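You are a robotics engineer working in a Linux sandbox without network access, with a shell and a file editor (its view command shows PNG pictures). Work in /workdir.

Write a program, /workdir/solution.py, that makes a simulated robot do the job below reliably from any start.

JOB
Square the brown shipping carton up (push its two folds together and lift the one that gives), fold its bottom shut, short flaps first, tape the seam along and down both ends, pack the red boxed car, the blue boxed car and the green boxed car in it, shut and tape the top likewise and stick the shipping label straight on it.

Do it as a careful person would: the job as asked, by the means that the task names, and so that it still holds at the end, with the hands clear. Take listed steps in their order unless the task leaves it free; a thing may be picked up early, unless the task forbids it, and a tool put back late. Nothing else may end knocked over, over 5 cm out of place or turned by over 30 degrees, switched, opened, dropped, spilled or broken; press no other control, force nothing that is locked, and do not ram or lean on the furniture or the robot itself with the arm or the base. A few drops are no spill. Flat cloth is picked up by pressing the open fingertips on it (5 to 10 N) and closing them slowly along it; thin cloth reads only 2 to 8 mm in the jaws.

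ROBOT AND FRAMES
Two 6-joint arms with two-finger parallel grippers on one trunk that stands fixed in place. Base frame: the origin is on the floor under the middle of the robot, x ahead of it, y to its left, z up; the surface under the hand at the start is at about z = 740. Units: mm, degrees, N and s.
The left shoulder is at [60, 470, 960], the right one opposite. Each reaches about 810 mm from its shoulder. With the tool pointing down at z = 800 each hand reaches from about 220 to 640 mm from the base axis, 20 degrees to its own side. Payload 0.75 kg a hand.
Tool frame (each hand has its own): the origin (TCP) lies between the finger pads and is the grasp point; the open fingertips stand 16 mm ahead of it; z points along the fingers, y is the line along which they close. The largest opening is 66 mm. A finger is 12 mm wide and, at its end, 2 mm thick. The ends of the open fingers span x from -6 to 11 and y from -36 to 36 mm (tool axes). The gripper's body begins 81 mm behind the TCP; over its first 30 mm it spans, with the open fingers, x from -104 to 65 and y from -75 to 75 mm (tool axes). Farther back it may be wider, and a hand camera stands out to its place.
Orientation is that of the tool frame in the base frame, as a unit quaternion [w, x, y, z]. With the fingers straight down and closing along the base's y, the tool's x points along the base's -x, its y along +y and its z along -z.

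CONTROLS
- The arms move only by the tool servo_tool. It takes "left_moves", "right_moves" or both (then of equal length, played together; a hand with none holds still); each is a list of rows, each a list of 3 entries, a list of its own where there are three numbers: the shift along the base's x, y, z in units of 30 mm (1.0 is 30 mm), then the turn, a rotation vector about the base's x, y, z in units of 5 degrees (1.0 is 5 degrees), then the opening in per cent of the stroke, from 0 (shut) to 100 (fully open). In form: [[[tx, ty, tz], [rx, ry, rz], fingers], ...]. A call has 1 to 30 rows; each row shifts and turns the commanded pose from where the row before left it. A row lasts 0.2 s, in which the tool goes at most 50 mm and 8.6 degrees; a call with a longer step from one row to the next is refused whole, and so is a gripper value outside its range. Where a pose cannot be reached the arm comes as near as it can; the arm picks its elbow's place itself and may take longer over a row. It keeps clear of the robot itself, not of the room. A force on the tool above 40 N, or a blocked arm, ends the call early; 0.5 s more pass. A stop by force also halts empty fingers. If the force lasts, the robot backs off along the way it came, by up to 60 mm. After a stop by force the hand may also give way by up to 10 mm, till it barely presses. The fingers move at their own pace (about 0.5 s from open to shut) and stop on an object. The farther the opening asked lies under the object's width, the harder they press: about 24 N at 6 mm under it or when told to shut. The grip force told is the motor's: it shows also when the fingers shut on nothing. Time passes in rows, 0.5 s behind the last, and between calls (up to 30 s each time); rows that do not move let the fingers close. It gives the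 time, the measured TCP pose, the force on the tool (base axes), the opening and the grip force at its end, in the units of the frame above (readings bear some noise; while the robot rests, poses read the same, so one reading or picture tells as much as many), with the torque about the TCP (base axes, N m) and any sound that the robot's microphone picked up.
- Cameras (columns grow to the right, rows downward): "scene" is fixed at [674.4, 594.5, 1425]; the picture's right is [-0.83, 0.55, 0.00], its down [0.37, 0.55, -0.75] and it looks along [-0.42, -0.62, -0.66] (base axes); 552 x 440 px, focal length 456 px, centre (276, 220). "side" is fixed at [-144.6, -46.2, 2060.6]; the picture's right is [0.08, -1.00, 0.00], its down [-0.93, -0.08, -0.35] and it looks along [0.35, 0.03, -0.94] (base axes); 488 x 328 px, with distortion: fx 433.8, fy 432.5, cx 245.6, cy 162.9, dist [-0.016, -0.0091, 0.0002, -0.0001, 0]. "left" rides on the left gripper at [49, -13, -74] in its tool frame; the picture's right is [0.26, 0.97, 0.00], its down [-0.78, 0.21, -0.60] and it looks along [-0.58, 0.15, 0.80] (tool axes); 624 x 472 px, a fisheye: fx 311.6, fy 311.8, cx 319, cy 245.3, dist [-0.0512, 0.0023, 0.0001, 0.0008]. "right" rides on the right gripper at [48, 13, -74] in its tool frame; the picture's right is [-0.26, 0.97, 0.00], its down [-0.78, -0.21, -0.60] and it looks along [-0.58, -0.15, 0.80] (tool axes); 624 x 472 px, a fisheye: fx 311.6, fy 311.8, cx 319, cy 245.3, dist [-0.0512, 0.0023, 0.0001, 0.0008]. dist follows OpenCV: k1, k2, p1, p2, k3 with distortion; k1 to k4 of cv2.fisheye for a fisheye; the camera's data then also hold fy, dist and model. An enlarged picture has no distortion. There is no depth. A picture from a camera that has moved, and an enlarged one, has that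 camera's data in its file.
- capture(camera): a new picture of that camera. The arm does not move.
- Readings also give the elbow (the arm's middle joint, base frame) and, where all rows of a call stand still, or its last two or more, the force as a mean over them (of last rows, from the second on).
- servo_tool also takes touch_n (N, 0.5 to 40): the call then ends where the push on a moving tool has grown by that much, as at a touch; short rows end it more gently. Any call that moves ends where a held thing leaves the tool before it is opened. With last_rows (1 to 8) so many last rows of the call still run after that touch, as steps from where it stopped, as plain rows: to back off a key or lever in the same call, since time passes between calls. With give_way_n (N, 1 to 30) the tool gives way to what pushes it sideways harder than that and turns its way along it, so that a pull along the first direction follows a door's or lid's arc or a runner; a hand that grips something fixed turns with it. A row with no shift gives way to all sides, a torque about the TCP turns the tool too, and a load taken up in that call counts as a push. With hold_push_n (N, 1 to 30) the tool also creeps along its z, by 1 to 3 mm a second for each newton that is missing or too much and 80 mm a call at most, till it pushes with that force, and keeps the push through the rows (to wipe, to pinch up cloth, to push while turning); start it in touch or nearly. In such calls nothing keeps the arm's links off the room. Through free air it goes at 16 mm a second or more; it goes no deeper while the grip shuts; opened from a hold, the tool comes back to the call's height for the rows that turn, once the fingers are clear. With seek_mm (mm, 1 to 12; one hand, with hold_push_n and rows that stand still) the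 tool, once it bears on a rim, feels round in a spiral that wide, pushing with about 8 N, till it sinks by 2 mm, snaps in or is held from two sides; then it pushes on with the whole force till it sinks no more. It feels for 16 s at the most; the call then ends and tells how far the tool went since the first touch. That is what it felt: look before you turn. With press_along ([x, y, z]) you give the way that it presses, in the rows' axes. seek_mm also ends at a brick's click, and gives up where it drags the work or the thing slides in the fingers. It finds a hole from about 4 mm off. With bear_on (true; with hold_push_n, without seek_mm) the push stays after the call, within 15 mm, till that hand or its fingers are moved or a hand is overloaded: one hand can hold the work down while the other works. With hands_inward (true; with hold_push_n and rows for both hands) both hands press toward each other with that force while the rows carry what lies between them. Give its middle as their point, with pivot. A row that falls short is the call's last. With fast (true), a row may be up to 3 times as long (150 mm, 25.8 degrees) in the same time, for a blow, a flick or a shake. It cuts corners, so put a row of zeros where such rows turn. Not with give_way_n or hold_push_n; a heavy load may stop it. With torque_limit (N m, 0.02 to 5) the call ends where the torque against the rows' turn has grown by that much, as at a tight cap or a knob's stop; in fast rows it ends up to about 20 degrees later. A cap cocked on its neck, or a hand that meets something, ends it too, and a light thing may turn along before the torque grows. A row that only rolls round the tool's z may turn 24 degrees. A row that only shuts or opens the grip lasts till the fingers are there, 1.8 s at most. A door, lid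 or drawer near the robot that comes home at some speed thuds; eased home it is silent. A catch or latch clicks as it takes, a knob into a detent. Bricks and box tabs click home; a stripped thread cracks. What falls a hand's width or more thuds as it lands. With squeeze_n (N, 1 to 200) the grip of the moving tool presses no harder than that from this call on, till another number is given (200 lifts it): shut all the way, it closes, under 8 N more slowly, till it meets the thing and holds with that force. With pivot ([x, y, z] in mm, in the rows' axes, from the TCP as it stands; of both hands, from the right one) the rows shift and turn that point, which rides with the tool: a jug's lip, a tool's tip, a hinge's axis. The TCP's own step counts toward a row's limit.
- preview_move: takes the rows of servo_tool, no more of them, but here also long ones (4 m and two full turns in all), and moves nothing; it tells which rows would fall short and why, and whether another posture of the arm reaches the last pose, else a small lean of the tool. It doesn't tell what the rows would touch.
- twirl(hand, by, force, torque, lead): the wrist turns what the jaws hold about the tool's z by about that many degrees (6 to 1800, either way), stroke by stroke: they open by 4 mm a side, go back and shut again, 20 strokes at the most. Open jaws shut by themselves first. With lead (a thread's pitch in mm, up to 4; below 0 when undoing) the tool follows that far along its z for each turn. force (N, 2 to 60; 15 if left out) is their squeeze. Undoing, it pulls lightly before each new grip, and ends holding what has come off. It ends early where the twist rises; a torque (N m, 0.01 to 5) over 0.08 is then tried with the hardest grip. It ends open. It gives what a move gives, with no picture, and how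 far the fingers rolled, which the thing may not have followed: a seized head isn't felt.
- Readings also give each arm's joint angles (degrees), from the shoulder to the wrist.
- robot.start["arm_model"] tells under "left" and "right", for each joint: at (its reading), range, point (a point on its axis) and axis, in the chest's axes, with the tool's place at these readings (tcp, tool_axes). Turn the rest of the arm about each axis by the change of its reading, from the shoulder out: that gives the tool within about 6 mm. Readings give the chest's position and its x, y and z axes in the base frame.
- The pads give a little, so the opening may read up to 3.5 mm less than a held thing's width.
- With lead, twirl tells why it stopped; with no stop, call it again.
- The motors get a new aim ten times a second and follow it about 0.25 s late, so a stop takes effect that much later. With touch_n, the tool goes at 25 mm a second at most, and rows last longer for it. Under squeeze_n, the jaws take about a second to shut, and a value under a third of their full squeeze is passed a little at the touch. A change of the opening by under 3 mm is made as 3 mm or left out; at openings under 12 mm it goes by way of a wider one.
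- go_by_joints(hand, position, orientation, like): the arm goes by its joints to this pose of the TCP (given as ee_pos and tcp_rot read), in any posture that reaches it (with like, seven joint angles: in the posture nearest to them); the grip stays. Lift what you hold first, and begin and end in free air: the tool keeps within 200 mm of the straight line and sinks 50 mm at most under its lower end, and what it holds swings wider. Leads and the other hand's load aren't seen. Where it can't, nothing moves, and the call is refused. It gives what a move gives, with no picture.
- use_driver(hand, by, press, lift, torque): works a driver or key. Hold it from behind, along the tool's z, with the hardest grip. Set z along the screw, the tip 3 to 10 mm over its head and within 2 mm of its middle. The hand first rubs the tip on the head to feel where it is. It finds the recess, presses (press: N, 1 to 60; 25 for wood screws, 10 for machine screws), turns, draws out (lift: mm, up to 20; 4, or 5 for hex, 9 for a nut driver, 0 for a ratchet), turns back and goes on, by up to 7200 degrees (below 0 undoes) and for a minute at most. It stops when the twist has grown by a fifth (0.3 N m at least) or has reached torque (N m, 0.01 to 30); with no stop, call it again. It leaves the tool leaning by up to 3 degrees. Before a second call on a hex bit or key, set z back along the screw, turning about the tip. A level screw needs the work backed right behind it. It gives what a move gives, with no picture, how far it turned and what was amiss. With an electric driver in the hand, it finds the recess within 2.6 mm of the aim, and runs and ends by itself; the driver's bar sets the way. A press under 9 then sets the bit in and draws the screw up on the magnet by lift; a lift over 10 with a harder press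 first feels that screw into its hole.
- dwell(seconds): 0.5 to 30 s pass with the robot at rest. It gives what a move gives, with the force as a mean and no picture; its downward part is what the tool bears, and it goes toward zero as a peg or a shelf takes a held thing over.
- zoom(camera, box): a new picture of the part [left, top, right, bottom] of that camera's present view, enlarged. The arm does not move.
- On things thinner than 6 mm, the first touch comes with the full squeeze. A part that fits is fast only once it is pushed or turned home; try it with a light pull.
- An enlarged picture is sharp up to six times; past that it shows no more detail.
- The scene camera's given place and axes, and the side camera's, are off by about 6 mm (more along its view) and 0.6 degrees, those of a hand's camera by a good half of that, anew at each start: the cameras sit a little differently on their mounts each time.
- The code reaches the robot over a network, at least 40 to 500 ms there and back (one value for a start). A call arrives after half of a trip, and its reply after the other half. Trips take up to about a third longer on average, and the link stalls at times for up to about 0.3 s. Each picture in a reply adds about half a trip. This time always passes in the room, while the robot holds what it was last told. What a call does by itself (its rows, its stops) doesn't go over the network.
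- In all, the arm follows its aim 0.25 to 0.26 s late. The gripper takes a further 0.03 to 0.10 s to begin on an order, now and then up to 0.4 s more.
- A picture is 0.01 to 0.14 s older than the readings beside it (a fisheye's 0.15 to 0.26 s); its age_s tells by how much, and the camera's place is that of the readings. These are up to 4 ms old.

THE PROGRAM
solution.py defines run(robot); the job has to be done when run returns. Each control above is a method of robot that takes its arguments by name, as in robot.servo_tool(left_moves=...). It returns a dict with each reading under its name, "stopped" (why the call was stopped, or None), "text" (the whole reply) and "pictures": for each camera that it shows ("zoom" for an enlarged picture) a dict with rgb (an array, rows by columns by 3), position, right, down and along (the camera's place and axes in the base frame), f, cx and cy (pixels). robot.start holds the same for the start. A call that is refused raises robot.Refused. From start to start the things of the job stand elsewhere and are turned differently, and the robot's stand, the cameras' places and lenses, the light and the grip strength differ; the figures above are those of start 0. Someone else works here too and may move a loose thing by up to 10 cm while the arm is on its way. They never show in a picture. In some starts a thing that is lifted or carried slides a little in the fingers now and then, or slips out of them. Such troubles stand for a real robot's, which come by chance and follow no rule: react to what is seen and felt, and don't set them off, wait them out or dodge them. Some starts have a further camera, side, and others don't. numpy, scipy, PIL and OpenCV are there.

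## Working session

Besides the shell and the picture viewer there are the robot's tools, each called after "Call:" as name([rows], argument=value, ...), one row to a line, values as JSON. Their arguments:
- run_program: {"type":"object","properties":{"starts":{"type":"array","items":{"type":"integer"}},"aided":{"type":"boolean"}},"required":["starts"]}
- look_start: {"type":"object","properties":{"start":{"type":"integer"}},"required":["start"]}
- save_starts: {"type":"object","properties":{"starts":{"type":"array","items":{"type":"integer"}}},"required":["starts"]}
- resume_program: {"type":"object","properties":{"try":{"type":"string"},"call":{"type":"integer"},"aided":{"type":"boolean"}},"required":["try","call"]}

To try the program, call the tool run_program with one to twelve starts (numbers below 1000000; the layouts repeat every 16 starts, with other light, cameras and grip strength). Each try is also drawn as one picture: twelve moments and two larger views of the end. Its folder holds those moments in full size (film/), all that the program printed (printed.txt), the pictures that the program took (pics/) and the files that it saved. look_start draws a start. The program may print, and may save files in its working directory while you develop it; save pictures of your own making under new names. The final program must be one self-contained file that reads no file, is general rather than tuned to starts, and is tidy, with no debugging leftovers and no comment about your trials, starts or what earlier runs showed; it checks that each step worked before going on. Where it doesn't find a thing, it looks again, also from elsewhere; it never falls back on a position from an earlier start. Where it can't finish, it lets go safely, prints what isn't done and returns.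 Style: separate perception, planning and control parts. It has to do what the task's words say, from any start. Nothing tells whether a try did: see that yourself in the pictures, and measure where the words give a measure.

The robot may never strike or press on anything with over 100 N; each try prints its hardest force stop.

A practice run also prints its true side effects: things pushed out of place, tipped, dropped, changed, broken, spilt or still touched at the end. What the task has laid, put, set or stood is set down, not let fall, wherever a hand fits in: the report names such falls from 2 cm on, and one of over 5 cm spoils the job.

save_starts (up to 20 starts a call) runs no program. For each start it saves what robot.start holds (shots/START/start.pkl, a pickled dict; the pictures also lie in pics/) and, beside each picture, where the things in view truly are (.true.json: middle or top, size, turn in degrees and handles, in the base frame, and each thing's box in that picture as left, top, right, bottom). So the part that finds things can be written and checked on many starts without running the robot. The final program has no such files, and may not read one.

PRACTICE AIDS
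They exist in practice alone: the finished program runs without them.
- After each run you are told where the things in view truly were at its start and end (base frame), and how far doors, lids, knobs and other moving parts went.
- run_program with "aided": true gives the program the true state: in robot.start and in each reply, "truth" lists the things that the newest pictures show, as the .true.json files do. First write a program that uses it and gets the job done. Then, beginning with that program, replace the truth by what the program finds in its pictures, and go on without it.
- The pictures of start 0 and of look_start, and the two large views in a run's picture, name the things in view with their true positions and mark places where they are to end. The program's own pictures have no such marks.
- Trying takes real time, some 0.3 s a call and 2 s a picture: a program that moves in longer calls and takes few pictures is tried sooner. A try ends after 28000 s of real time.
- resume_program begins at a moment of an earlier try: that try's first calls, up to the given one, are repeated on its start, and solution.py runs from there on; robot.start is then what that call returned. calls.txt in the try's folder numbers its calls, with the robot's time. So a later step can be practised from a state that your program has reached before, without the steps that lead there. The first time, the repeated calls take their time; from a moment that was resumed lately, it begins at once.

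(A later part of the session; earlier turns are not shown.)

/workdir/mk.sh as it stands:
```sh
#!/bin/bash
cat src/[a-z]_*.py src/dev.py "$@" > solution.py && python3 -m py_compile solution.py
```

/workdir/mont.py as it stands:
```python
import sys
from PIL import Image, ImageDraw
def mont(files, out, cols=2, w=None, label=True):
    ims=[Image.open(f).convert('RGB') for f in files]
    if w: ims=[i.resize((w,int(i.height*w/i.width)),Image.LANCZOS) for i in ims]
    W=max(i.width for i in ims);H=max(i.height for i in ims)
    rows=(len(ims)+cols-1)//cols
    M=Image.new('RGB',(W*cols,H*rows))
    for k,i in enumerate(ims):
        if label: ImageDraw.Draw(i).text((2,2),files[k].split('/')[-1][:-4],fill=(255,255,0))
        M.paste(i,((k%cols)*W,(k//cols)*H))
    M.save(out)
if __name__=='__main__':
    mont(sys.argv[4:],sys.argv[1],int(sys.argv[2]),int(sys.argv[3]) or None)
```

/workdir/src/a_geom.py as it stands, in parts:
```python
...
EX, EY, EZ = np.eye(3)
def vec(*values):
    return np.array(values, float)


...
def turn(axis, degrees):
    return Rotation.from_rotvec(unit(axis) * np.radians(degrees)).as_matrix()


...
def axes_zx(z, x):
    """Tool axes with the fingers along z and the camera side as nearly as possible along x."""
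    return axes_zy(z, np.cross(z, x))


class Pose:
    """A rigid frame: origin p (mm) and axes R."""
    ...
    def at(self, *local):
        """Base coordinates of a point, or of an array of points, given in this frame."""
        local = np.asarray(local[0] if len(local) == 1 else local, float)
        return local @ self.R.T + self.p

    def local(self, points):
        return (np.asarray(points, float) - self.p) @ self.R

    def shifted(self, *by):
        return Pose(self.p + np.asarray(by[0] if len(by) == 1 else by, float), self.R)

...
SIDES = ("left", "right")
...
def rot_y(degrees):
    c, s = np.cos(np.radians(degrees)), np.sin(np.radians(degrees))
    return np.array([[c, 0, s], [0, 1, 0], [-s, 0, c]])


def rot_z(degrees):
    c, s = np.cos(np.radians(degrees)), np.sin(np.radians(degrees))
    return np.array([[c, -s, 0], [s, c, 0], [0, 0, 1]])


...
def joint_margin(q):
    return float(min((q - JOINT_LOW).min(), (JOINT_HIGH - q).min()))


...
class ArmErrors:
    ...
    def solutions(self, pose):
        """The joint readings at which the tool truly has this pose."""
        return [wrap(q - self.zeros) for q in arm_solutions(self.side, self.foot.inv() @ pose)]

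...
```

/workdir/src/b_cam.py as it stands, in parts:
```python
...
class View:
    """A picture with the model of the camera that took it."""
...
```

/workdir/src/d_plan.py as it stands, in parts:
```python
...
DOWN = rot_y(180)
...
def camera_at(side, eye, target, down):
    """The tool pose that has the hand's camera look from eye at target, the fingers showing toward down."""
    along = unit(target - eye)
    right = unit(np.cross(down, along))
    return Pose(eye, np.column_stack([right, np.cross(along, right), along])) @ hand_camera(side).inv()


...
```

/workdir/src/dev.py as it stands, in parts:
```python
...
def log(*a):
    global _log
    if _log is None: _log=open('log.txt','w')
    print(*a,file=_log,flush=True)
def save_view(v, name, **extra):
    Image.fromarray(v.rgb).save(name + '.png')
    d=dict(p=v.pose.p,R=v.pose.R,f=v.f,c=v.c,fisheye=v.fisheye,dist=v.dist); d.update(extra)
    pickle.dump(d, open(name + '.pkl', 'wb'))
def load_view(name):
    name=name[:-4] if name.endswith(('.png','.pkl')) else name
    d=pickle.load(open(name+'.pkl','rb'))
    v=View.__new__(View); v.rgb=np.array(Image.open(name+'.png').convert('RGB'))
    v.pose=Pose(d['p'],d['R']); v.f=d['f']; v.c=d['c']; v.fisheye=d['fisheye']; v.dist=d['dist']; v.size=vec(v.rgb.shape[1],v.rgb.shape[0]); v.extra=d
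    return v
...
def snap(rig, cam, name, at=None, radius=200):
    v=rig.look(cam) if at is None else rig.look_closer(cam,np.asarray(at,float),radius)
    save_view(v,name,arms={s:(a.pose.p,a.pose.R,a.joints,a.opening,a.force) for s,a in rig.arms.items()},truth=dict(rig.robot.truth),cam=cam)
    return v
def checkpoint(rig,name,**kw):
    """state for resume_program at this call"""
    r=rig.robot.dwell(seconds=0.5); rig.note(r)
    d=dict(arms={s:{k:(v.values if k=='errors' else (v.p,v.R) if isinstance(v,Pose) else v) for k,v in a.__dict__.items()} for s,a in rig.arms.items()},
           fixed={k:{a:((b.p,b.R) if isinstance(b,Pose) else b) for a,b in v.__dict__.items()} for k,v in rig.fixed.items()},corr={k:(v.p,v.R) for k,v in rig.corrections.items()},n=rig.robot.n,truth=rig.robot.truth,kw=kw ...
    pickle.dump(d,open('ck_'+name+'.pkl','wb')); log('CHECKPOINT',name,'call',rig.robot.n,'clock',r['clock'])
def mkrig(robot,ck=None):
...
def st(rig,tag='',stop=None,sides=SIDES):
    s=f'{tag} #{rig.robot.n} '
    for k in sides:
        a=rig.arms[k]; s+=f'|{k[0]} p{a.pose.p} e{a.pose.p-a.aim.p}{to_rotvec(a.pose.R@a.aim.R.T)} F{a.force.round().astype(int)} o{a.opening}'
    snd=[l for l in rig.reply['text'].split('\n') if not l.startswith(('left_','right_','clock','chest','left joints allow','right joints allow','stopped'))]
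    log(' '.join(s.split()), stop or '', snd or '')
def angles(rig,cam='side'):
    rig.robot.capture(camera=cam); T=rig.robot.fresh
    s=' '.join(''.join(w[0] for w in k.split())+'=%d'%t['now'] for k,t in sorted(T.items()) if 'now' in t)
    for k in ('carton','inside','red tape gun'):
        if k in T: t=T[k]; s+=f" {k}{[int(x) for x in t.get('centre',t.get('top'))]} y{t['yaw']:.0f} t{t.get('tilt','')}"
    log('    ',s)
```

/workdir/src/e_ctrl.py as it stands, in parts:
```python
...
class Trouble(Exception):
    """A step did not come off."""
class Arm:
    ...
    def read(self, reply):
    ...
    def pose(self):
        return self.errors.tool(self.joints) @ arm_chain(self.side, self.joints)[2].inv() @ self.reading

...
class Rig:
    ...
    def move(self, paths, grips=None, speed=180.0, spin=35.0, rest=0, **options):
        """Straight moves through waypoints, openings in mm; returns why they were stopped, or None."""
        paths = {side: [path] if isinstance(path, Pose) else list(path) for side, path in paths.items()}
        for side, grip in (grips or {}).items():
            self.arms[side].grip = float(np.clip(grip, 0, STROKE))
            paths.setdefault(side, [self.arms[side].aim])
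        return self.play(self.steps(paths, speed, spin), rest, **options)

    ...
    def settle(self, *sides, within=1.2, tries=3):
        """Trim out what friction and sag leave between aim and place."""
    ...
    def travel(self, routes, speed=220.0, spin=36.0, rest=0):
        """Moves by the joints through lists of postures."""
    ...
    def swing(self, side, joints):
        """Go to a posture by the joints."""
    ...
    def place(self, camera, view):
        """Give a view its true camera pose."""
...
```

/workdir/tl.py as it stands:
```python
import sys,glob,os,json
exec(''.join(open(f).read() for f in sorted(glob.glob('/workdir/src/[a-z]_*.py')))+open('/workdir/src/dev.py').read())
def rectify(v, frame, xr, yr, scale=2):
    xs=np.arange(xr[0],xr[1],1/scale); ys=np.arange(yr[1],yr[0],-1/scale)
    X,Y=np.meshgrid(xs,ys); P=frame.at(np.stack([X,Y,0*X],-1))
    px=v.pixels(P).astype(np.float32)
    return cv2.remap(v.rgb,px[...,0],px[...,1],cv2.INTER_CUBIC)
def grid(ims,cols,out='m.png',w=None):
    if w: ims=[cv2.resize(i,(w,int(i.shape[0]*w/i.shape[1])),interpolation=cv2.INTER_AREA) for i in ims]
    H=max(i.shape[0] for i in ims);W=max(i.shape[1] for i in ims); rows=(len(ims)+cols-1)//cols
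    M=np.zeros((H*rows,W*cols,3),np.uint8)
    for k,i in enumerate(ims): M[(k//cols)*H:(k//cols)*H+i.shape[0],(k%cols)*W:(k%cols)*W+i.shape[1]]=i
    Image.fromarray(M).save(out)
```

```bash
cd /workdir; cat >> src/dev.py <<'E'
def tip_pose(point,R,tip=(0,0,16)): return Pose(np.asarray(point,float)-R@vec(*tip),R)
def goto(rig,targets,up=0,**kw):
    routes={}
    for s,P in targets.items():
        a=rig.arms[s]; sols=[q for q in a.errors.solutions(P.shifted(0,0,up)) if joint_margin(q)>0]
        if not sols: raise Trouble(f'unreachable {s} {P.p} {a.errors.solutions(P.shifted(0,0,up))}')
        routes[s]=min(sols,key=lambda q:np.abs(q-a.posture)[3:].sum()); log('goto',s,routes[s])
    r=rig.travel(routes,**kw)
    if r: log('STOP',r)
def film(rig,at,radius=260,cams=('scene',)):
    rig.nf=getattr(rig,'nf',0)+1
    for c in cams: snap(rig,c,f'f{rig.nf:02d}{c}',at if c in rig.fixed else None,radius)
E
cat > exp/e5.py <<'E'
def run(robot):
    rig=mkrig(robot,'007_start4/ck_cal'); C=Pose(*rig.kw['C']); u,v=C.x,C.y
    RL=axes_zx(turn(v,-48)@-EZ,-u); RR=axes_zx(turn(v,20)@-EZ,u)
    log(C.R.T@RL[:,2],C.R.T@RR[:,2])
    L=lambda uu,z: tip_pose(C.at(uu,0,z),RL,(6,0,16))
    R=lambda uu,z,R=RR: tip_pose(C.at(uu,0,z),R,(-6,0,16))
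    goto(rig,{'left':L(-120,0),'right':R(260,0)},120)
    s=rig.move({'left':L(-120,12),'right':R(260,16)},rest=1); rig.settle(*SIDES); st(rig,'above',s)
    s=rig.move({'left':L(-120,-3),'right':R(260,1)},speed=30,rest=1); st(rig,'down',s)
    film(rig,C.at(70,0,40),cams=('scene','left','right'))
    s=rig.move({'left':L(-104,-2),'right':R(239,2)},speed=30,rest=1); st(rig,'in',s); angles(rig)
    film(rig,C.at(70,0,40),cams=('scene','left','right'))
    def arc(a): 
        p=vec(100,0,3)+rot_y(-a)@vec(138,0,-1); return R(p[0],p[2])
    for a in (5,12,25,45,65,80,90):
        s=rig.move({'right':arc(a)},speed=50,rest=1); st(rig,a,s); angles(rig)
        if a in(25,65,90): film(rig,C.at(70,0,40))
    checkpoint(rig,'sq',C=(C.p,C.R))
    s=rig.move({'right':rig.right.aim.shifted(u*60+EZ*30)},speed=50,rest=1); angles(rig); rig.robot.dwell(seconds=3); angles(rig); film(rig,C.at(70,0,40))
E
./mk.sh exp/e5.py; cat > show.sh <<'E'
#!/bin/bash
d=$(ls -d runs/* | tail -1); echo $d; cut -c1-${3:-260} $d/log.txt; grep -A12 Traceback $d/printed.txt | tail -8
ls $d/f[0-9]*.png >/dev/null 2>&1 && python3 mont.py m.png ${1:-4} ${2:-480} $d/f[0-9]*.png
exit 0
E
chmod +x show.sh
```

```text
(no output)
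```

Call:
resume_program(try="007_start4", call=47, aided=true)

```text
start 4: the program ran to its end; ended at 154 s after 37 calls; force stops 1, the hardest at 48 N; side effects: none; picture: runs/008_start4/film.png
truly, at the start (base frame, mm): brown shipping carton middle [396.0, 104.0, 742.0], turned -105.0 degrees; red boxed car middle [308.0, 383.0, 761.0], turned -74.0 degrees; brown shipping carton inside top [351.0, 116.0, 816.0], turned -105.0 degrees; blue boxed car middle [395.0, 399.0, 761.0], turned -92.0 degrees; green boxed car middle [531.0, 328.0, 761.0], turned -60.0 degrees; shipping label middle [584.0, -281.0, 815.0], turned -66.0 degrees; brown shipping carton back bottom flap middle [271.0, -12.0, 751.0], turned to 0.0 degrees (shut 90.0, open 0.0); brown shipping carton back wall middle [358.0, -36.0, 751.0], turned to 178.0 degrees (shut 90.0, open 0.0); brown shipping carton front bottom flap middle [309.0, 127.0, 742.0], turned to 0.0 degrees (shut 90.0, open 0.0); brown shipping carton back top flap middle [445.0, -60.0, 751.0], turned to 0.0 degrees (shut 90.0, open 0.0); brown shipping carton left bottom flap middle [321.0, 153.0, 748.0], turned to 0.0 degrees (shut 90.0, open 0.0); brown shipping carton left wall middle [404.0, 130.0, 748.0], turned to 2.0 degrees (shut 90.0, open 0.0); brown shipping carton front top flap middle [483.0, 80.0, 742.0], turned to 0.0 degrees (shut 90.0, open 0.0); brown shipping carton left top flap middle [487.0, 107.0, 748.0], turned to 0.0 degrees (shut 90.0, open 0.0); red tape gun middle [405.0, -314.0, 769.0], turned -72.0 degrees; label feeder middle [608.0, -270.0, 777.0], turned -66.0 degrees
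truly, at the end (base frame, mm): brown shipping carton middle [396.0, 104.0, 742.0], turned -105.0 degrees; red boxed car middle [308.0, 383.0, 761.0], turned -74.0 degrees; brown shipping carton inside top [351.0, 117.0, 816.0], turned -105.0 degrees; blue boxed car middle [395.0, 399.0, 761.0], turned -92.0 degrees; green boxed car middle [531.0, 328.0, 761.0], turned -60.0 degrees; shipping label middle [584.0, -281.0, 815.0], turned -66.0 degrees; brown shipping carton left wall middle [403.0, 131.0, 748.0], turned to 2.0 degrees (shut 90.0, open 0.0); brown shipping carton left top flap middle [487.0, 109.0, 748.0], turned to 0.0 degrees (shut 90.0, open 0.0); brown shipping carton left bottom flap middle [320.0, 153.0, 748.0], turned to 0.0 degrees (shut 90.0, open 0.0); brown shipping carton front top flap middle [483.0, 81.0, 742.0], turned to 0.0 degrees (shut 90.0, open 0.0); brown shipping carton front bottom flap middle [309.0, 128.0, 742.0], turned to 0.0 degrees (shut 90.0, open 0.0); brown shipping carton back wall middle [359.0, -36.0, 751.0], turned to 178.0 degrees (shut 90.0, open 0.0); brown shipping carton back top flap middle [446.0, -59.0, 751.0], turned to 0.0 degrees (shut 90.0, open 0.0); brown shipping carton back bottom flap middle [272.0, -12.0, 751.0], turned to 0.0 degrees (shut 90.0, open 0.0); brown shipping carton right top flap middle [435.0, -84.0, 744.0], turned to -0.0 degrees (shut 90.0, open 0.0); brown shipping carton right bottom flap middle [268.0, -40.0, 744.0], turned to -0.0 degrees (shut 90.0, open 0.0)
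truly, parts that move: brown shipping carton back bottom flap turns from 90 (shut) to 0 (open) degrees: 0 at the start, 0 to 0 on the way, 0 at the end; brown shipping carton back wall turns from 90 (shut) to 0 (open) degrees: 178 at the start, 178 to 178 on the way, 178 at the end; brown shipping carton front bottom flap turns from 90 (shut) to 0 (open) degrees: 0 at the start, 0 to 0 on the way, 0 at the end; brown shipping carton back top flap turns from 90 (shut) to 0 (open) degrees: 0 at the start, 0 to 0 on the way, 0 at the end; brown shipping carton left bottom flap turns from 90 (shut) to 0 (open) degrees: 0 at the start, 0 to 0 on the way, 0 at the end; brown shipping carton left wall turns from 90 (shut) to 0 (open) degrees: 2 at the start, 2 to 2 on the way, 2 at the end; brown shipping carton front top flap turns from 90 (shut) to 0 (open) degrees: 0 at the start, 0 to 0 on the way, 0 at the end; brown shipping carton left top flap turns from 90 (shut) to 0 (open) degrees: 0 at the start, 0 to 0 on the way, 0 at the end
```

```bash
cd /workdir; ./show.sh 5 400
```

```text
runs/008_start4
[ 0.7 -0.  -0.7] [-0.3 -0.  -0.9]
goto left [  13.4   27.7  102.    56.    65.6 -122.7]
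goto right [ 46.5  10.2 118.6  14.5  33.  -38.5]
above #52 |l p[429.5 224.6 766.2] e[ 0.9 -1.1 -0.9][-0.1 -0.3 -0. ] F[-2 0 1] o66.1|r p[ 321.9 -158.9 767.7] e[ 0.5 -0.2 -1.3][-0.1 0.1 -0.2] F[1 2 0] o66.1  
down #53 |l p[428.1 224.7 759.6] e[-0.5 -0.9 7.5][-0.5 0.1 -0.5] F[-13 9 20] o66.1|r p[ 322.3 -158.3 760.6] e[0.9 0.3 6.7][ 0.4 -0.4 0.2] F[-6 -7 17] o65.5  
in #57 |l p[430.6 224.4 759.8] e[0. 0. 0.][0. 0. 0.] F[-3 -1 0] o66.1|r p[ 324. -156.2 761.7] e[0. 0. 0.][0. 0. 0.] F[2 0 8] o65.5 stopped in row 4 (right hand): the force on the tool passed its limit at 48 N (the readings are from after the stop); the command
     bbf=0 btf=0 bw=178 fbf=0 ftf=0 lbf=0 ltf=0 lw=2 rw=2 carton[396, 104, 742] y-105 t0 inside[351, 116, 816] y-105 t red tape gun[404, -314, 769] y-69 t0
5 #62 |l p[430.3 224.5 760. ] e[-0.3 0.1 0.2][ 0.1 -0. -0.2] F[ 1 0 -1] o66.1|r p[ 327.1 -140.2 767. ] e[-0.3 -3.1 -0. ][-0.2 -0.5 0.5] F[-4 -5 4] o66.1  ['stops so far: 1, the hardest at 48 N']
     bbf=0 btf=0 bw=178 fbf=0 ftf=0 lbf=0 ltf=0 lw=2 rbf=0 rw=2 carton[396, 104, 742] y-105 t0 inside[351, 117, 816] y-105 t
12 #64 |l p[430.3 224.5 760. ] e[-0.3 0.1 0.2][ 0.1 -0. -0.2] F[0 0 0] o66.1|r p[ 325. -141.1 773.5] e[ -3.1 -6.3 -10.2][-1.2 0.3 0.6] F[ 0 -1 -8] o66.1  ['stops so far: 1, the hardest at 48 N']
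     bbf=0 btf=0 bw=178 fbf=0 ftf=0 lbf=0 ltf=0 lw=2 rbf=0 rw=2 carton[396, 104, 742] y-105 t0 inside[351, 117, 816] y-105 t
25 #66 |l p[430.2 224.5 760. ] e[-0.4 0.1 0.2][ 0.1 -0.1 -0.3] F[0 0 0] o65.8|r p[ 328.3 -130.5 802.7] e[ -2.4 -5.1 -10.7][-1.4 0.4 0.7] F[-1 -1 -6] o66.1  ['stops so far: 1, the hardest at 48 N']
     bbf=0 btf=0 bw=178 fbf=0 ftf=0 lbf=0 ltf=0 lw=2 rbf=0 rw=2 carton[396, 104, 742] y-105 t0 inside[351, 117, 816] y-105 t
45 #69 |l p[430.1 224.5 760. ] e[-0.5 0.1 0.2][ 0.2 0. -0.3] F[0 0 0] o65.8|r p[ 337. -103.7 841.2] e[ -1. -4.5 -11.6][-1.5 0.5 0.9] F[ 1 0 -8] o66.1  ['stops so far: 1, the hardest at 48 N']
     bbf=0 btf=0 bw=178 fbf=0 ftf=0 lbf=0 ltf=0 lw=2 rbf=0 rw=2 carton[396, 104, 742] y-105 t0 inside[351, 117, 816] y-105 t
65 #71 |l p[430.1 224.5 760. ] e[-0.5 0.1 0.2][ 0.2 -0.1 -0.4] F[0 0 0] o66.1|r p[349.4 -63.6 879. ] e[ 0.9 -2.1 -1.7][-0.3 -0.5 0.8] F[ -7 -10 0] o66.1  ['stops so far: 1, the hardest at 48 N']
     bbf=0 btf=0 bw=178 fbf=0 ftf=0 lbf=0 ltf=0 lw=2 rbf=0 rw=2 carton[396, 104, 742] y-105 t0 inside[351, 117, 816] y-105 t
80 #74 |l p[430. 224.1 759.9] e[-0.6 -0.3 0.1][ 0.2 -0.1 -0.4] F[1 0 0] o66.1|r p[359.1 -31.6 888.9] e[ 1.4 -3.1 -2.8][-0.4 -0.5 0.7] F[ -8 -10 -1] o66.1  ['stops so far: 1, the hardest at 48 N']
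     bbf=0 btf=0 bw=178 fbf=0 ftf=0 lbf=0 ltf=0 lw=2 rbf=0 rw=2 carton[396, 104, 742] y-105 t0 inside[351, 117, 816] y-105 t
90 #76 |l p[430. 224.2 759.9] e[-0.6 -0.2 0.1][ 0.2 -0. -0.4] F[1 0 1] o66.1|r p[364.5 -8.3 890.5] e[ 0.4 -2.8 -3.4][-0.5 -0.5 0.8] F[ -8 -11 0] o66.1  ['stops so far: 1, the hardest at 48 N']
     bbf=0 btf=0 bw=178 fbf=0 ftf=0 lbf=0 ltf=0 lw=2 rbf=0 rw=2 carton[396, 104, 742] y-105 t0 inside[351, 117, 816] y-105 t
CHECKPOINT sq call 79 clock 146.4
     bbf=0 btf=0 bw=178 fbf=0 ftf=0 lbf=0 ltf=0 lw=2 rbf=0 rw=2 carton[396, 104, 742] y-105 t0 inside[351, 117, 816] y-105 t
     bbf=0 btf=0 bw=178 fbf=0 ftf=0 lbf=0 ltf=0 lw=2 rbf=0 rw=2 carton[396, 104, 742] y-105 t0 inside[351, 117, 816] y-105 t
```

View /workdir/m.png

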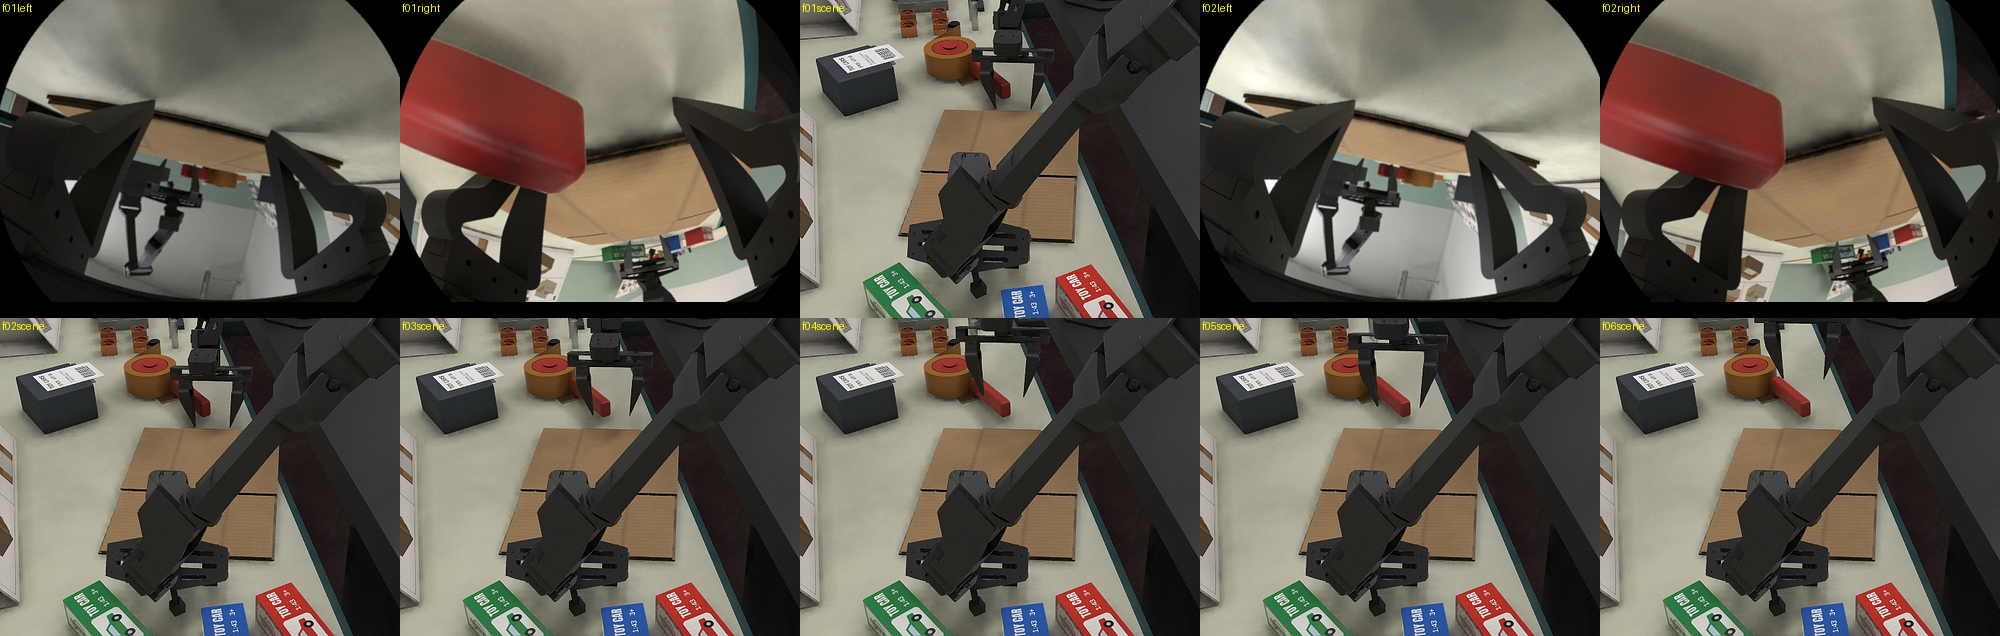

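```bash
cd /workdir; grep -h "stopped in row" runs/008_start4/log.txt | cut -c130-; python3 - <<'E'
s=open('/workdir/src/dev.py').read()
s+='''
def zoomh(rig,cam,name,box):
    v=rig.place(cam,View(rig.robot.zoom(camera=cam,box=[float(b) for b in box])['pictures']['zoom']))
    save_view(v,name,arms={s:(a.pose.p,a.pose.R,a.joints,a.opening,a.force) for s,a in rig.arms.items()},truth=dict(rig.robot.truth),cam=cam); return v
'''
open('/workdir/src/dev.py','w').write(s)
E
cat > exp/e6.py <<'E'
def run(robot):
    rig=mkrig(robot,'007_start4/ck_cal'); C=Pose(*rig.kw['C'])
    G=vec(380,-90,900)
    P=camera_at('left',G+vec(0,330,60),G+vec(0,0,40),vec(-1,0,0))
    best=min(((abs(q[3])+abs(q[5])*.3,q) for a in range(0,360,20) for q in rig.left.errors.solutions(camera_at('left',G+vec(0,330,30),G+vec(0,0,30),turn(EY,a)@EZ)) if joint_margin(q)>10 and abs(q[4])>15),key=lambda t:t[0])[1]
    log(best); rig.travel({'left':best})
    for k,(yaw,op) in enumerate([(0,66),(90,66),(90,0),(180,66)]):
        goto(rig,{'right':Pose(G,rot_z(yaw)@DOWN)}); rig.move({},{'right':op},rest=4)
        zoomh(rig,'left',f'g{k}',[319-130,245-130,319+130,245+130])
E
./mk.sh exp/e6.py
```

```text
5 stopped in row 4 (right hand): the force on the tool passed its limit at 48 N (the readings are from after the stop); the commanded pose is now the measured one ['stops so far: 1, the hardest at 48 N']
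```

Call:
resume_program(try="007_start4", call=47)

```text
start 4: the program ran to its end; ended at 138 s after 13 calls; force stops 0; side effects: none; picture: runs/009_start4/film.png
truly, at the start (base frame, mm): brown shipping carton middle [396.0, 104.0, 742.0], turned -105.0 degrees; red boxed car middle [308.0, 383.0, 761.0], turned -74.0 degrees; brown shipping carton inside top [351.0, 116.0, 816.0], turned -105.0 degrees; blue boxed car middle [395.0, 399.0, 761.0], turned -92.0 degrees; green boxed car middle [531.0, 328.0, 761.0], turned -60.0 degrees; shipping label middle [584.0, -281.0, 815.0], turned -66.0 degrees; brown shipping carton back bottom flap middle [271.0, -12.0, 751.0], turned to 0.0 degrees (shut 90.0, open 0.0); brown shipping carton back wall middle [358.0, -36.0, 751.0], turned to 178.0 degrees (shut 90.0, open 0.0); brown shipping carton front bottom flap middle [309.0, 127.0, 742.0], turned to 0.0 degrees (shut 90.0, open 0.0); brown shipping carton back top flap middle [445.0, -60.0, 751.0], turned to 0.0 degrees (shut 90.0, open 0.0); brown shipping carton left bottom flap middle [321.0, 153.0, 748.0], turned to 0.0 degrees (shut 90.0, open 0.0); brown shipping carton left wall middle [404.0, 130.0, 748.0], turned to 2.0 degrees (shut 90.0, open 0.0); brown shipping carton front top flap middle [483.0, 80.0, 742.0], turned to 0.0 degrees (shut 90.0, open 0.0); brown shipping carton left top flap middle [487.0, 107.0, 748.0], turned to 0.0 degrees (shut 90.0, open 0.0); red tape gun middle [405.0, -314.0, 769.0], turned -72.0 degrees; label feeder middle [608.0, -270.0, 777.0], turned -66.0 degrees
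truly, at the end (base frame, mm): brown shipping carton middle [396.0, 104.0, 742.0], turned -105.0 degrees; red boxed car middle [308.0, 383.0, 761.0], turned -74.0 degrees; brown shipping carton inside top [351.0, 116.0, 816.0], turned -105.0 degrees; blue boxed car middle [395.0, 399.0, 761.0], turned -92.0 degrees; green boxed car middle [531.0, 328.0, 761.0], turned -60.0 degrees; shipping label middle [584.0, -281.0, 815.0], turned -66.0 degrees; brown shipping carton back wall middle [358.0, -36.0, 751.0], turned to 178.0 degrees (shut 90.0, open 0.0); brown shipping carton back top flap middle [445.0, -60.0, 751.0], turned to 0.0 degrees (shut 90.0, open 0.0); brown shipping carton back bottom flap middle [271.0, -12.0, 751.0], turned to 0.0 degrees (shut 90.0, open 0.0); brown shipping carton left wall middle [404.0, 130.0, 748.0], turned to 2.0 degrees (shut 90.0, open 0.0); brown shipping carton left top flap middle [487.0, 107.0, 748.0], turned to 0.0 degrees (shut 90.0, open 0.0); brown shipping carton front top flap middle [483.0, 80.0, 742.0], turned to 0.0 degrees (shut 90.0, open 0.0); brown shipping carton left bottom flap middle [321.0, 153.0, 748.0], turned to 0.0 degrees (shut 90.0, open 0.0); brown shipping carton front bottom flap middle [309.0, 127.0, 742.0], turned to 0.0 degrees (shut 90.0, open 0.0); red tape gun middle [405.0, -314.0, 769.0], turned -72.0 degrees; label feeder middle [608.0, -270.0, 777.0], turned -66.0 degrees
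truly, parts that move: brown shipping carton back bottom flap turns from 90 (shut) to 0 (open) degrees: 0 at the start, 0 to 0 on the way, 0 at the end; brown shipping carton back wall turns from 90 (shut) to 0 (open) degrees: 178 at the start, 178 to 178 on the way, 178 at the end; brown shipping carton front bottom flap turns from 90 (shut) to 0 (open) degrees: 0 at the start, 0 to 0 on the way, 0 at the end; brown shipping carton back top flap turns from 90 (shut) to 0 (open) degrees: 0 at the start, 0 to 0 on the way, 0 at the end; brown shipping carton left bottom flap turns from 90 (shut) to 0 (open) degrees: 0 at the start, 0 to 0 on the way, 0 at the end; brown shipping carton left wall turns from 90 (shut) to 0 (open) degrees: 2 at the start, 2 to 2 on the way, 2 at the end; brown shipping carton front top flap turns from 90 (shut) to 0 (open) degrees: 0 at the start, 0 to 0 on the way, 0 at the end; brown shipping carton left top flap turns from 90 (shut) to 0 (open) degrees: 0 at the start, 0 to 0 on the way, 0 at the end
```

```bash
cd /workdir; ./show.sh; cat >> tl.py <<'E'
def ruled(v,F,xr,yr,scale,step=10,gamma=1):
    im=rectify(v,F,xr,yr,scale); im=(255*(im/255)**gamma).astype(np.uint8); o=im.copy()
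    for x in range(int(np.ceil(xr[0]/step))*step,xr[1],step):
        X=int((x-xr[0])*scale); cv2.line(o,(X,0),(X,9999),(255,0,0) if x==0 else (0,255,255),1)
    for y in range(int(np.ceil(yr[0]/step))*step,yr[1],step):
        Y=int((yr[1]-y)*scale); cv2.line(o,(0,Y),(9999,Y),(255,0,0) if y==0 else (0,255,255),1)
    im=cv2.addWeighted(im,.75,o,.25,0)
    for x in range(int(np.ceil(xr[0]/step/2))*step*2,xr[1],step*2): cv2.putText(im,str(x),(int((x-xr[0])*scale),10),0,.35,(255,255,0))
    for y in range(int(np.ceil(yr[0]/step/2))*step*2,yr[1],step*2): cv2.putText(im,str(y),(0,int((yr[1]-y)*scale)),0,.35,(255,255,0))
    return im
def last(): return sorted(glob.glob('/workdir/runs/*'))[-1]+'/'
E
python3 - <<'E'
from tl import *
ims=[]
for k in (0,1,2):
    v=load_view(last()+f'g{k}'); T=Pose(*v.extra['arms']['right'][:2]); e=T.local(v.pose.p)
    if k==0: F=T@Pose((0,np.sign(e[1])*35,0),np.column_stack([EX,-EZ,EY]))
    else: F=T@Pose((0,0,0),np.column_stack([EY,-EZ,-EX]))
    print(e); ims.append(ruled(v,F,(-110,100) if k==0 else (-85,85),(-30,170),3.2,10,.6))
grid(ims,3)
E
```

```text
runs/009_start4
[ 37.1  18.4 139.7 -16.5 -63.5 -90.4]
goto right [51.  32.3 74.6 -2.  71.4 52.6]
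goto right [ 51.   32.3  74.6  -2.   71.4 -37.4]
goto right [ 51.   32.3  74.6  -2.   71.4 -37.4]
goto right [  51.    32.3   74.6   -2.    71.4 -127.4]
[-27.3 438.7 -52.1]
[-439.3  -18.2  -55.2]
[-439.   -18.4  -55.7]
```

View /workdir/m.png

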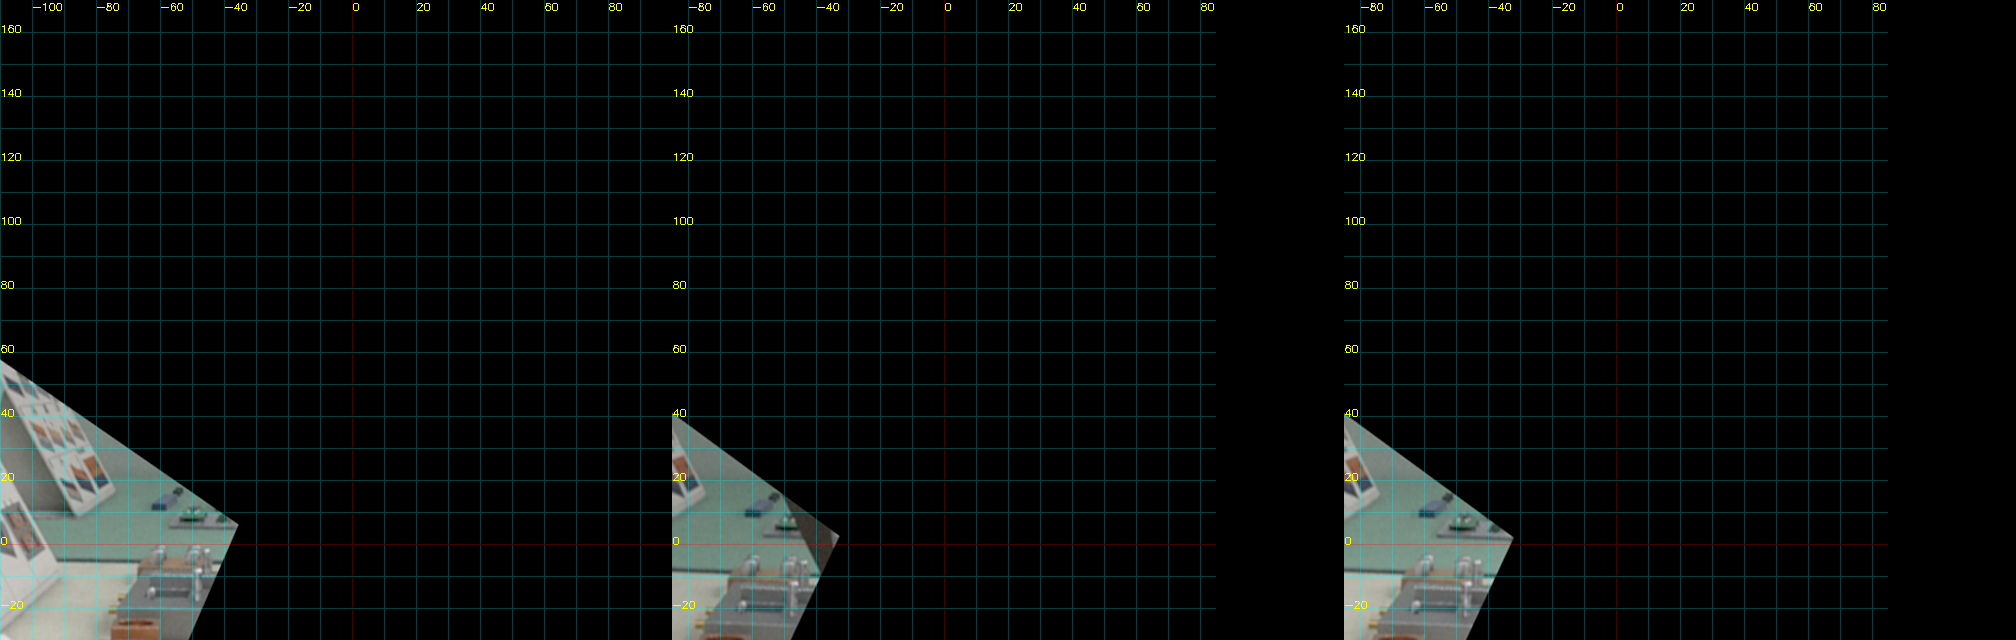

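```bash
cd /workdir; python3 - <<'E'
from tl import *
for k in (0,3):
    v=load_view(last()+f'g{k}'); print(v.extra['arms']['left'][2], v.extra['arms']['left'][0], v.pose.p, v.pose.z)
E
tail -14 runs/009_start4/calls.txt | head -5; tail -5 runs/009_start4/printed.txt
```

```text
[ 24.8   1.2 129.1  14.4   2.  -77.8] [455.8 280.2 931.7] [396.7 349.5 957.8] [ 0.6 -0.8 -0.3]
[ 24.9   1.3 129.3  14.2   1.6 -77.7] [455.5 280.5 930.3] [396.3 349.6 956.7] [ 0.6 -0.8 -0.3]
47 113.9 s dwell
48 117.4 s servo_tool
49 120.4 s servo_tool
50 122.1 s servo_tool
51 122.3 s zoom
```

```bash
cd /workdir; python3 - <<'E'
s=open('/workdir/src/dev.py').read()
s=s.replace('''    r=rig.travel(routes,**kw)
    if r: log('STOP',r)''','''    for s in list(routes):
        if routes[s][4]*rig.arms[s].posture[4]<0: log('swing',s); rig.swing(s,routes[s])
    r=rig.travel(routes,**kw)
    if r: log('STOP',r)''')
open('/workdir/src/dev.py','w').write(s)
E
sed -i "s/rig.travel({'left':best})/rig.swing('left',best); st(rig)/" exp/e6.py; ./mk.sh exp/e6.py
```

```text
(no output)
```

Call:
resume_program(try="007_start4", call=47)

```text
start 4: the program ran to its end; ended at 138 s after 13 calls; force stops 0; side effects: none; picture: runs/010_start4/film.png
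truly, at the start (base frame, mm): brown shipping carton middle [396.0, 104.0, 742.0], turned -105.0 degrees; red boxed car middle [308.0, 383.0, 761.0], turned -74.0 degrees; brown shipping carton inside top [351.0, 116.0, 816.0], turned -105.0 degrees; blue boxed car middle [395.0, 399.0, 761.0], turned -92.0 degrees; green boxed car middle [531.0, 328.0, 761.0], turned -60.0 degrees; shipping label middle [584.0, -281.0, 815.0], turned -66.0 degrees; brown shipping carton back bottom flap middle [271.0, -12.0, 751.0], turned to 0.0 degrees (shut 90.0, open 0.0); brown shipping carton back wall middle [358.0, -36.0, 751.0], turned to 178.0 degrees (shut 90.0, open 0.0); brown shipping carton front bottom flap middle [309.0, 127.0, 742.0], turned to 0.0 degrees (shut 90.0, open 0.0); brown shipping carton back top flap middle [445.0, -60.0, 751.0], turned to 0.0 degrees (shut 90.0, open 0.0); brown shipping carton left bottom flap middle [321.0, 153.0, 748.0], turned to 0.0 degrees (shut 90.0, open 0.0); brown shipping carton left wall middle [404.0, 130.0, 748.0], turned to 2.0 degrees (shut 90.0, open 0.0); brown shipping carton front top flap middle [483.0, 80.0, 742.0], turned to 0.0 degrees (shut 90.0, open 0.0); brown shipping carton left top flap middle [487.0, 107.0, 748.0], turned to 0.0 degrees (shut 90.0, open 0.0); red tape gun middle [405.0, -314.0, 769.0], turned -72.0 degrees; label feeder middle [608.0, -270.0, 777.0], turned -66.0 degrees
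truly, at the end (base frame, mm): brown shipping carton middle [396.0, 104.0, 742.0], turned -105.0 degrees; red boxed car middle [308.0, 383.0, 761.0], turned -74.0 degrees; brown shipping carton inside top [351.0, 116.0, 816.0], turned -105.0 degrees; blue boxed car middle [395.0, 399.0, 761.0], turned -92.0 degrees; green boxed car middle [531.0, 328.0, 761.0], turned -60.0 degrees; shipping label middle [584.0, -281.0, 815.0], turned -66.0 degrees; brown shipping carton back wall middle [358.0, -36.0, 751.0], turned to 178.0 degrees (shut 90.0, open 0.0); brown shipping carton back top flap middle [445.0, -60.0, 751.0], turned to 0.0 degrees (shut 90.0, open 0.0); brown shipping carton left wall middle [404.0, 130.0, 748.0], turned to 2.0 degrees (shut 90.0, open 0.0); brown shipping carton left bottom flap middle [321.0, 153.0, 748.0], turned to 0.0 degrees (shut 90.0, open 0.0); brown shipping carton front bottom flap middle [309.0, 127.0, 742.0], turned to 0.0 degrees (shut 90.0, open 0.0); brown shipping carton back bottom flap middle [271.0, -12.0, 751.0], turned to 0.0 degrees (shut 90.0, open 0.0); brown shipping carton left top flap middle [487.0, 107.0, 748.0], turned to 0.0 degrees (shut 90.0, open 0.0); brown shipping carton front top flap middle [483.0, 80.0, 742.0], turned to 0.0 degrees (shut 90.0, open 0.0); red tape gun middle [405.0, -314.0, 769.0], turned -72.0 degrees; label feeder middle [608.0, -270.0, 777.0], turned -66.0 degrees
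truly, parts that move: brown shipping carton back bottom flap turns from 90 (shut) to 0 (open) degrees: 0 at the start, 0 to 0 on the way, 0 at the end; brown shipping carton back wall turns from 90 (shut) to 0 (open) degrees: 178 at the start, 178 to 178 on the way, 178 at the end; brown shipping carton front bottom flap turns from 90 (shut) to 0 (open) degrees: 0 at the start, 0 to 0 on the way, 0 at the end; brown shipping carton back top flap turns from 90 (shut) to 0 (open) degrees: 0 at the start, 0 to 0 on the way, 0 at the end; brown shipping carton left bottom flap turns from 90 (shut) to 0 (open) degrees: 0 at the start, 0 to 0 on the way, 0 at the end; brown shipping carton left wall turns from 90 (shut) to 0 (open) degrees: 2 at the start, 2 to 2 on the way, 2 at the end; brown shipping carton front top flap turns from 90 (shut) to 0 (open) degrees: 0 at the start, 0 to 0 on the way, 0 at the end; brown shipping carton left top flap turns from 90 (shut) to 0 (open) degrees: 0 at the start, 0 to 0 on the way, 0 at the end
```

```bash
cd /workdir; ./show.sh | head -3; python3 - <<'E'
from tl import *
ims=[]
for k in (0,1,2):
    v=load_view(last()+f'g{k}'); T=Pose(*v.extra['arms']['right'][:2]); e=T.local(v.pose.p)
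    if k==0: F=T@Pose((0,np.sign(e[1])*35,0),np.column_stack([EX,-EZ,EY]))
    else: F=T@Pose((0,0,0),np.column_stack([EY,-EZ,-EX]))
    print(e); ims.append(ruled(v,F,(-110,100) if k==0 else (-85,85),(-30,170),3.2,10,.6))
grid(ims,3)
E
```

```text
runs/010_start4
[ 37.1  18.4 139.7 -16.5 -63.5 -90.4]
#48 |l p[385. 151.7 927. ] e[ 1. 1. -2.5][0.3 0.2 0.2] F[2 0 5] o66.1|r p[ 294.3 -426.6 1050. ] e[1.9 3.3 6.9][1. 0.3 0.6] F[3 1 0] o66.1  
[ -1.8 336.2 -21.3]
[-335.7   -0.5  -20.3]
[-335.8   -0.1  -19.5]
```

View /workdir/m.png

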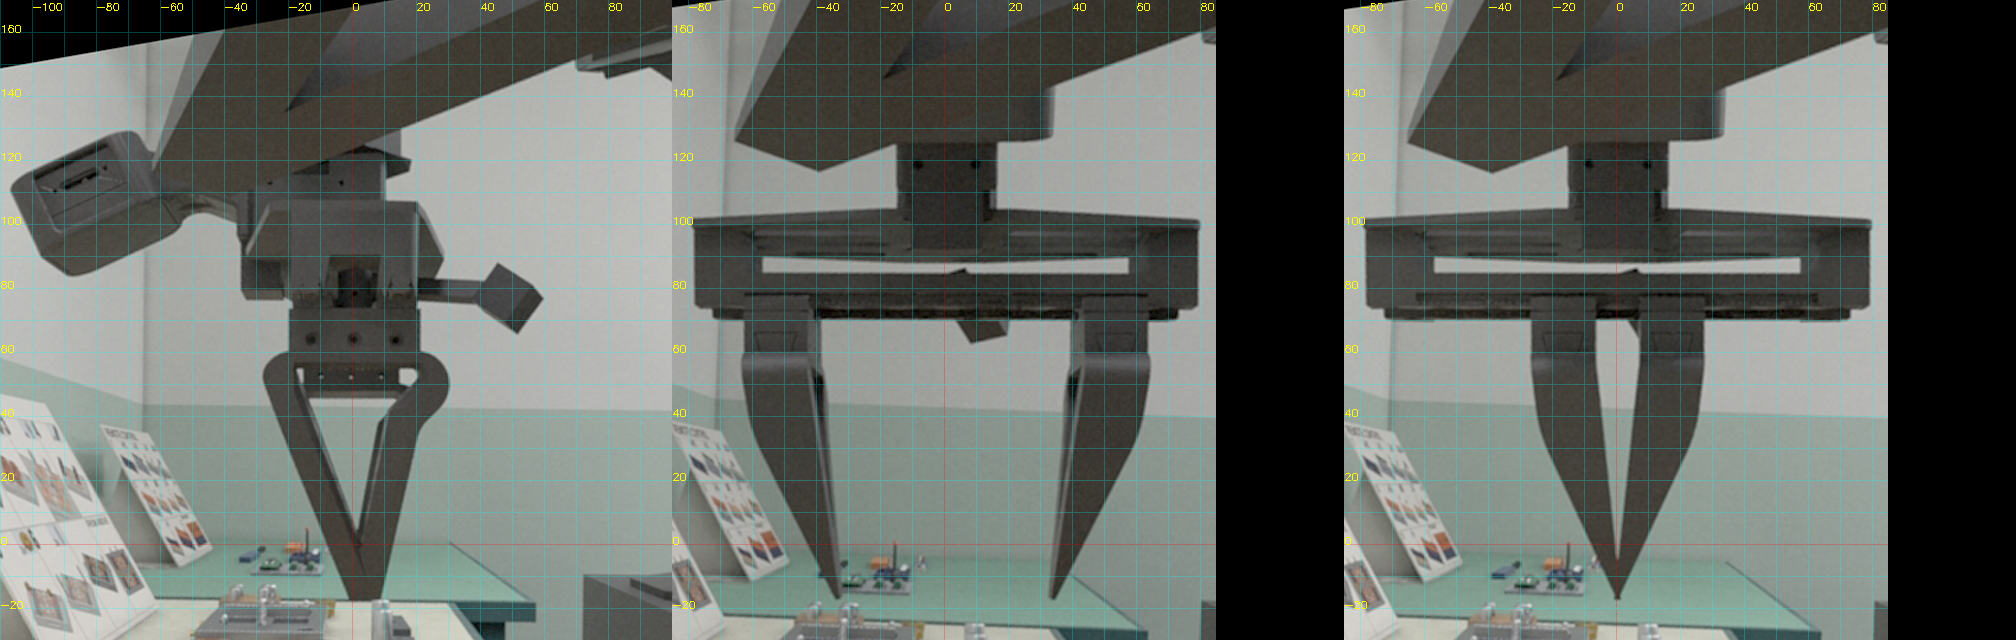

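```bash
cd /workdir; sed -i 's/tip=(0,0,16)/tip=(3,0,17)/' src/dev.py; cat > exp/e5.py <<'E'
def run(robot):
    rig=mkrig(robot,'007_start4/ck_cal'); C=Pose(*rig.kw['C']); u,v=C.x,C.y
    RL=axes_zx(turn(v,-48)@-EZ,-u); RR=axes_zx(turn(v,4)@-EZ,-v)
    L=lambda uu,z: tip_pose(C.at(uu,0,z),RL,(9,0,17))
    R=lambda uu,z,R=RR: tip_pose(C.at(uu,0,z),R)
    rig.right.grip=0
    goto(rig,{'left':L(-122,0),'right':R(256,0)},120)
    s=rig.move({'left':L(-122,10),'right':R(256,10)},rest=1); rig.settle(*SIDES); st(rig,'above',s)
    s=rig.move({'left':L(-122,-1),'right':R(256,-1)},speed=30,rest=1); st(rig,'down',s)
    s=rig.move({'left':L(-107,0),'right':R(239,0)},speed=30,rest=1); st(rig,'in',s); angles(rig)
    film(rig,C.at(70,0,40),cams=('right',))
    def arc(a): 
        p=vec(100,0,3)+rot_y(-a)@vec(145,0,-3); dz=min(25,a*.8+5); return R(p[0]-3-dz*.45,p[2]-dz)
    for a in (5,12,25,45,65,80,90):
        s=rig.move({'right':arc(a)},speed=50,rest=1); st(rig,a,s,['right']); angles(rig)
        if a in(25,65,90): film(rig,C.at(70,0,40))
    checkpoint(rig,'sq',C=(C.p,C.R))
    s=rig.move({'right':rig.right.aim.shifted(u*60+EZ*30)},speed=50,rest=1); angles(rig); rig.robot.dwell(seconds=3); angles(rig); film(rig,C.at(70,0,40))
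E
./mk.sh exp/e5.py
```

```text
(no output)
```

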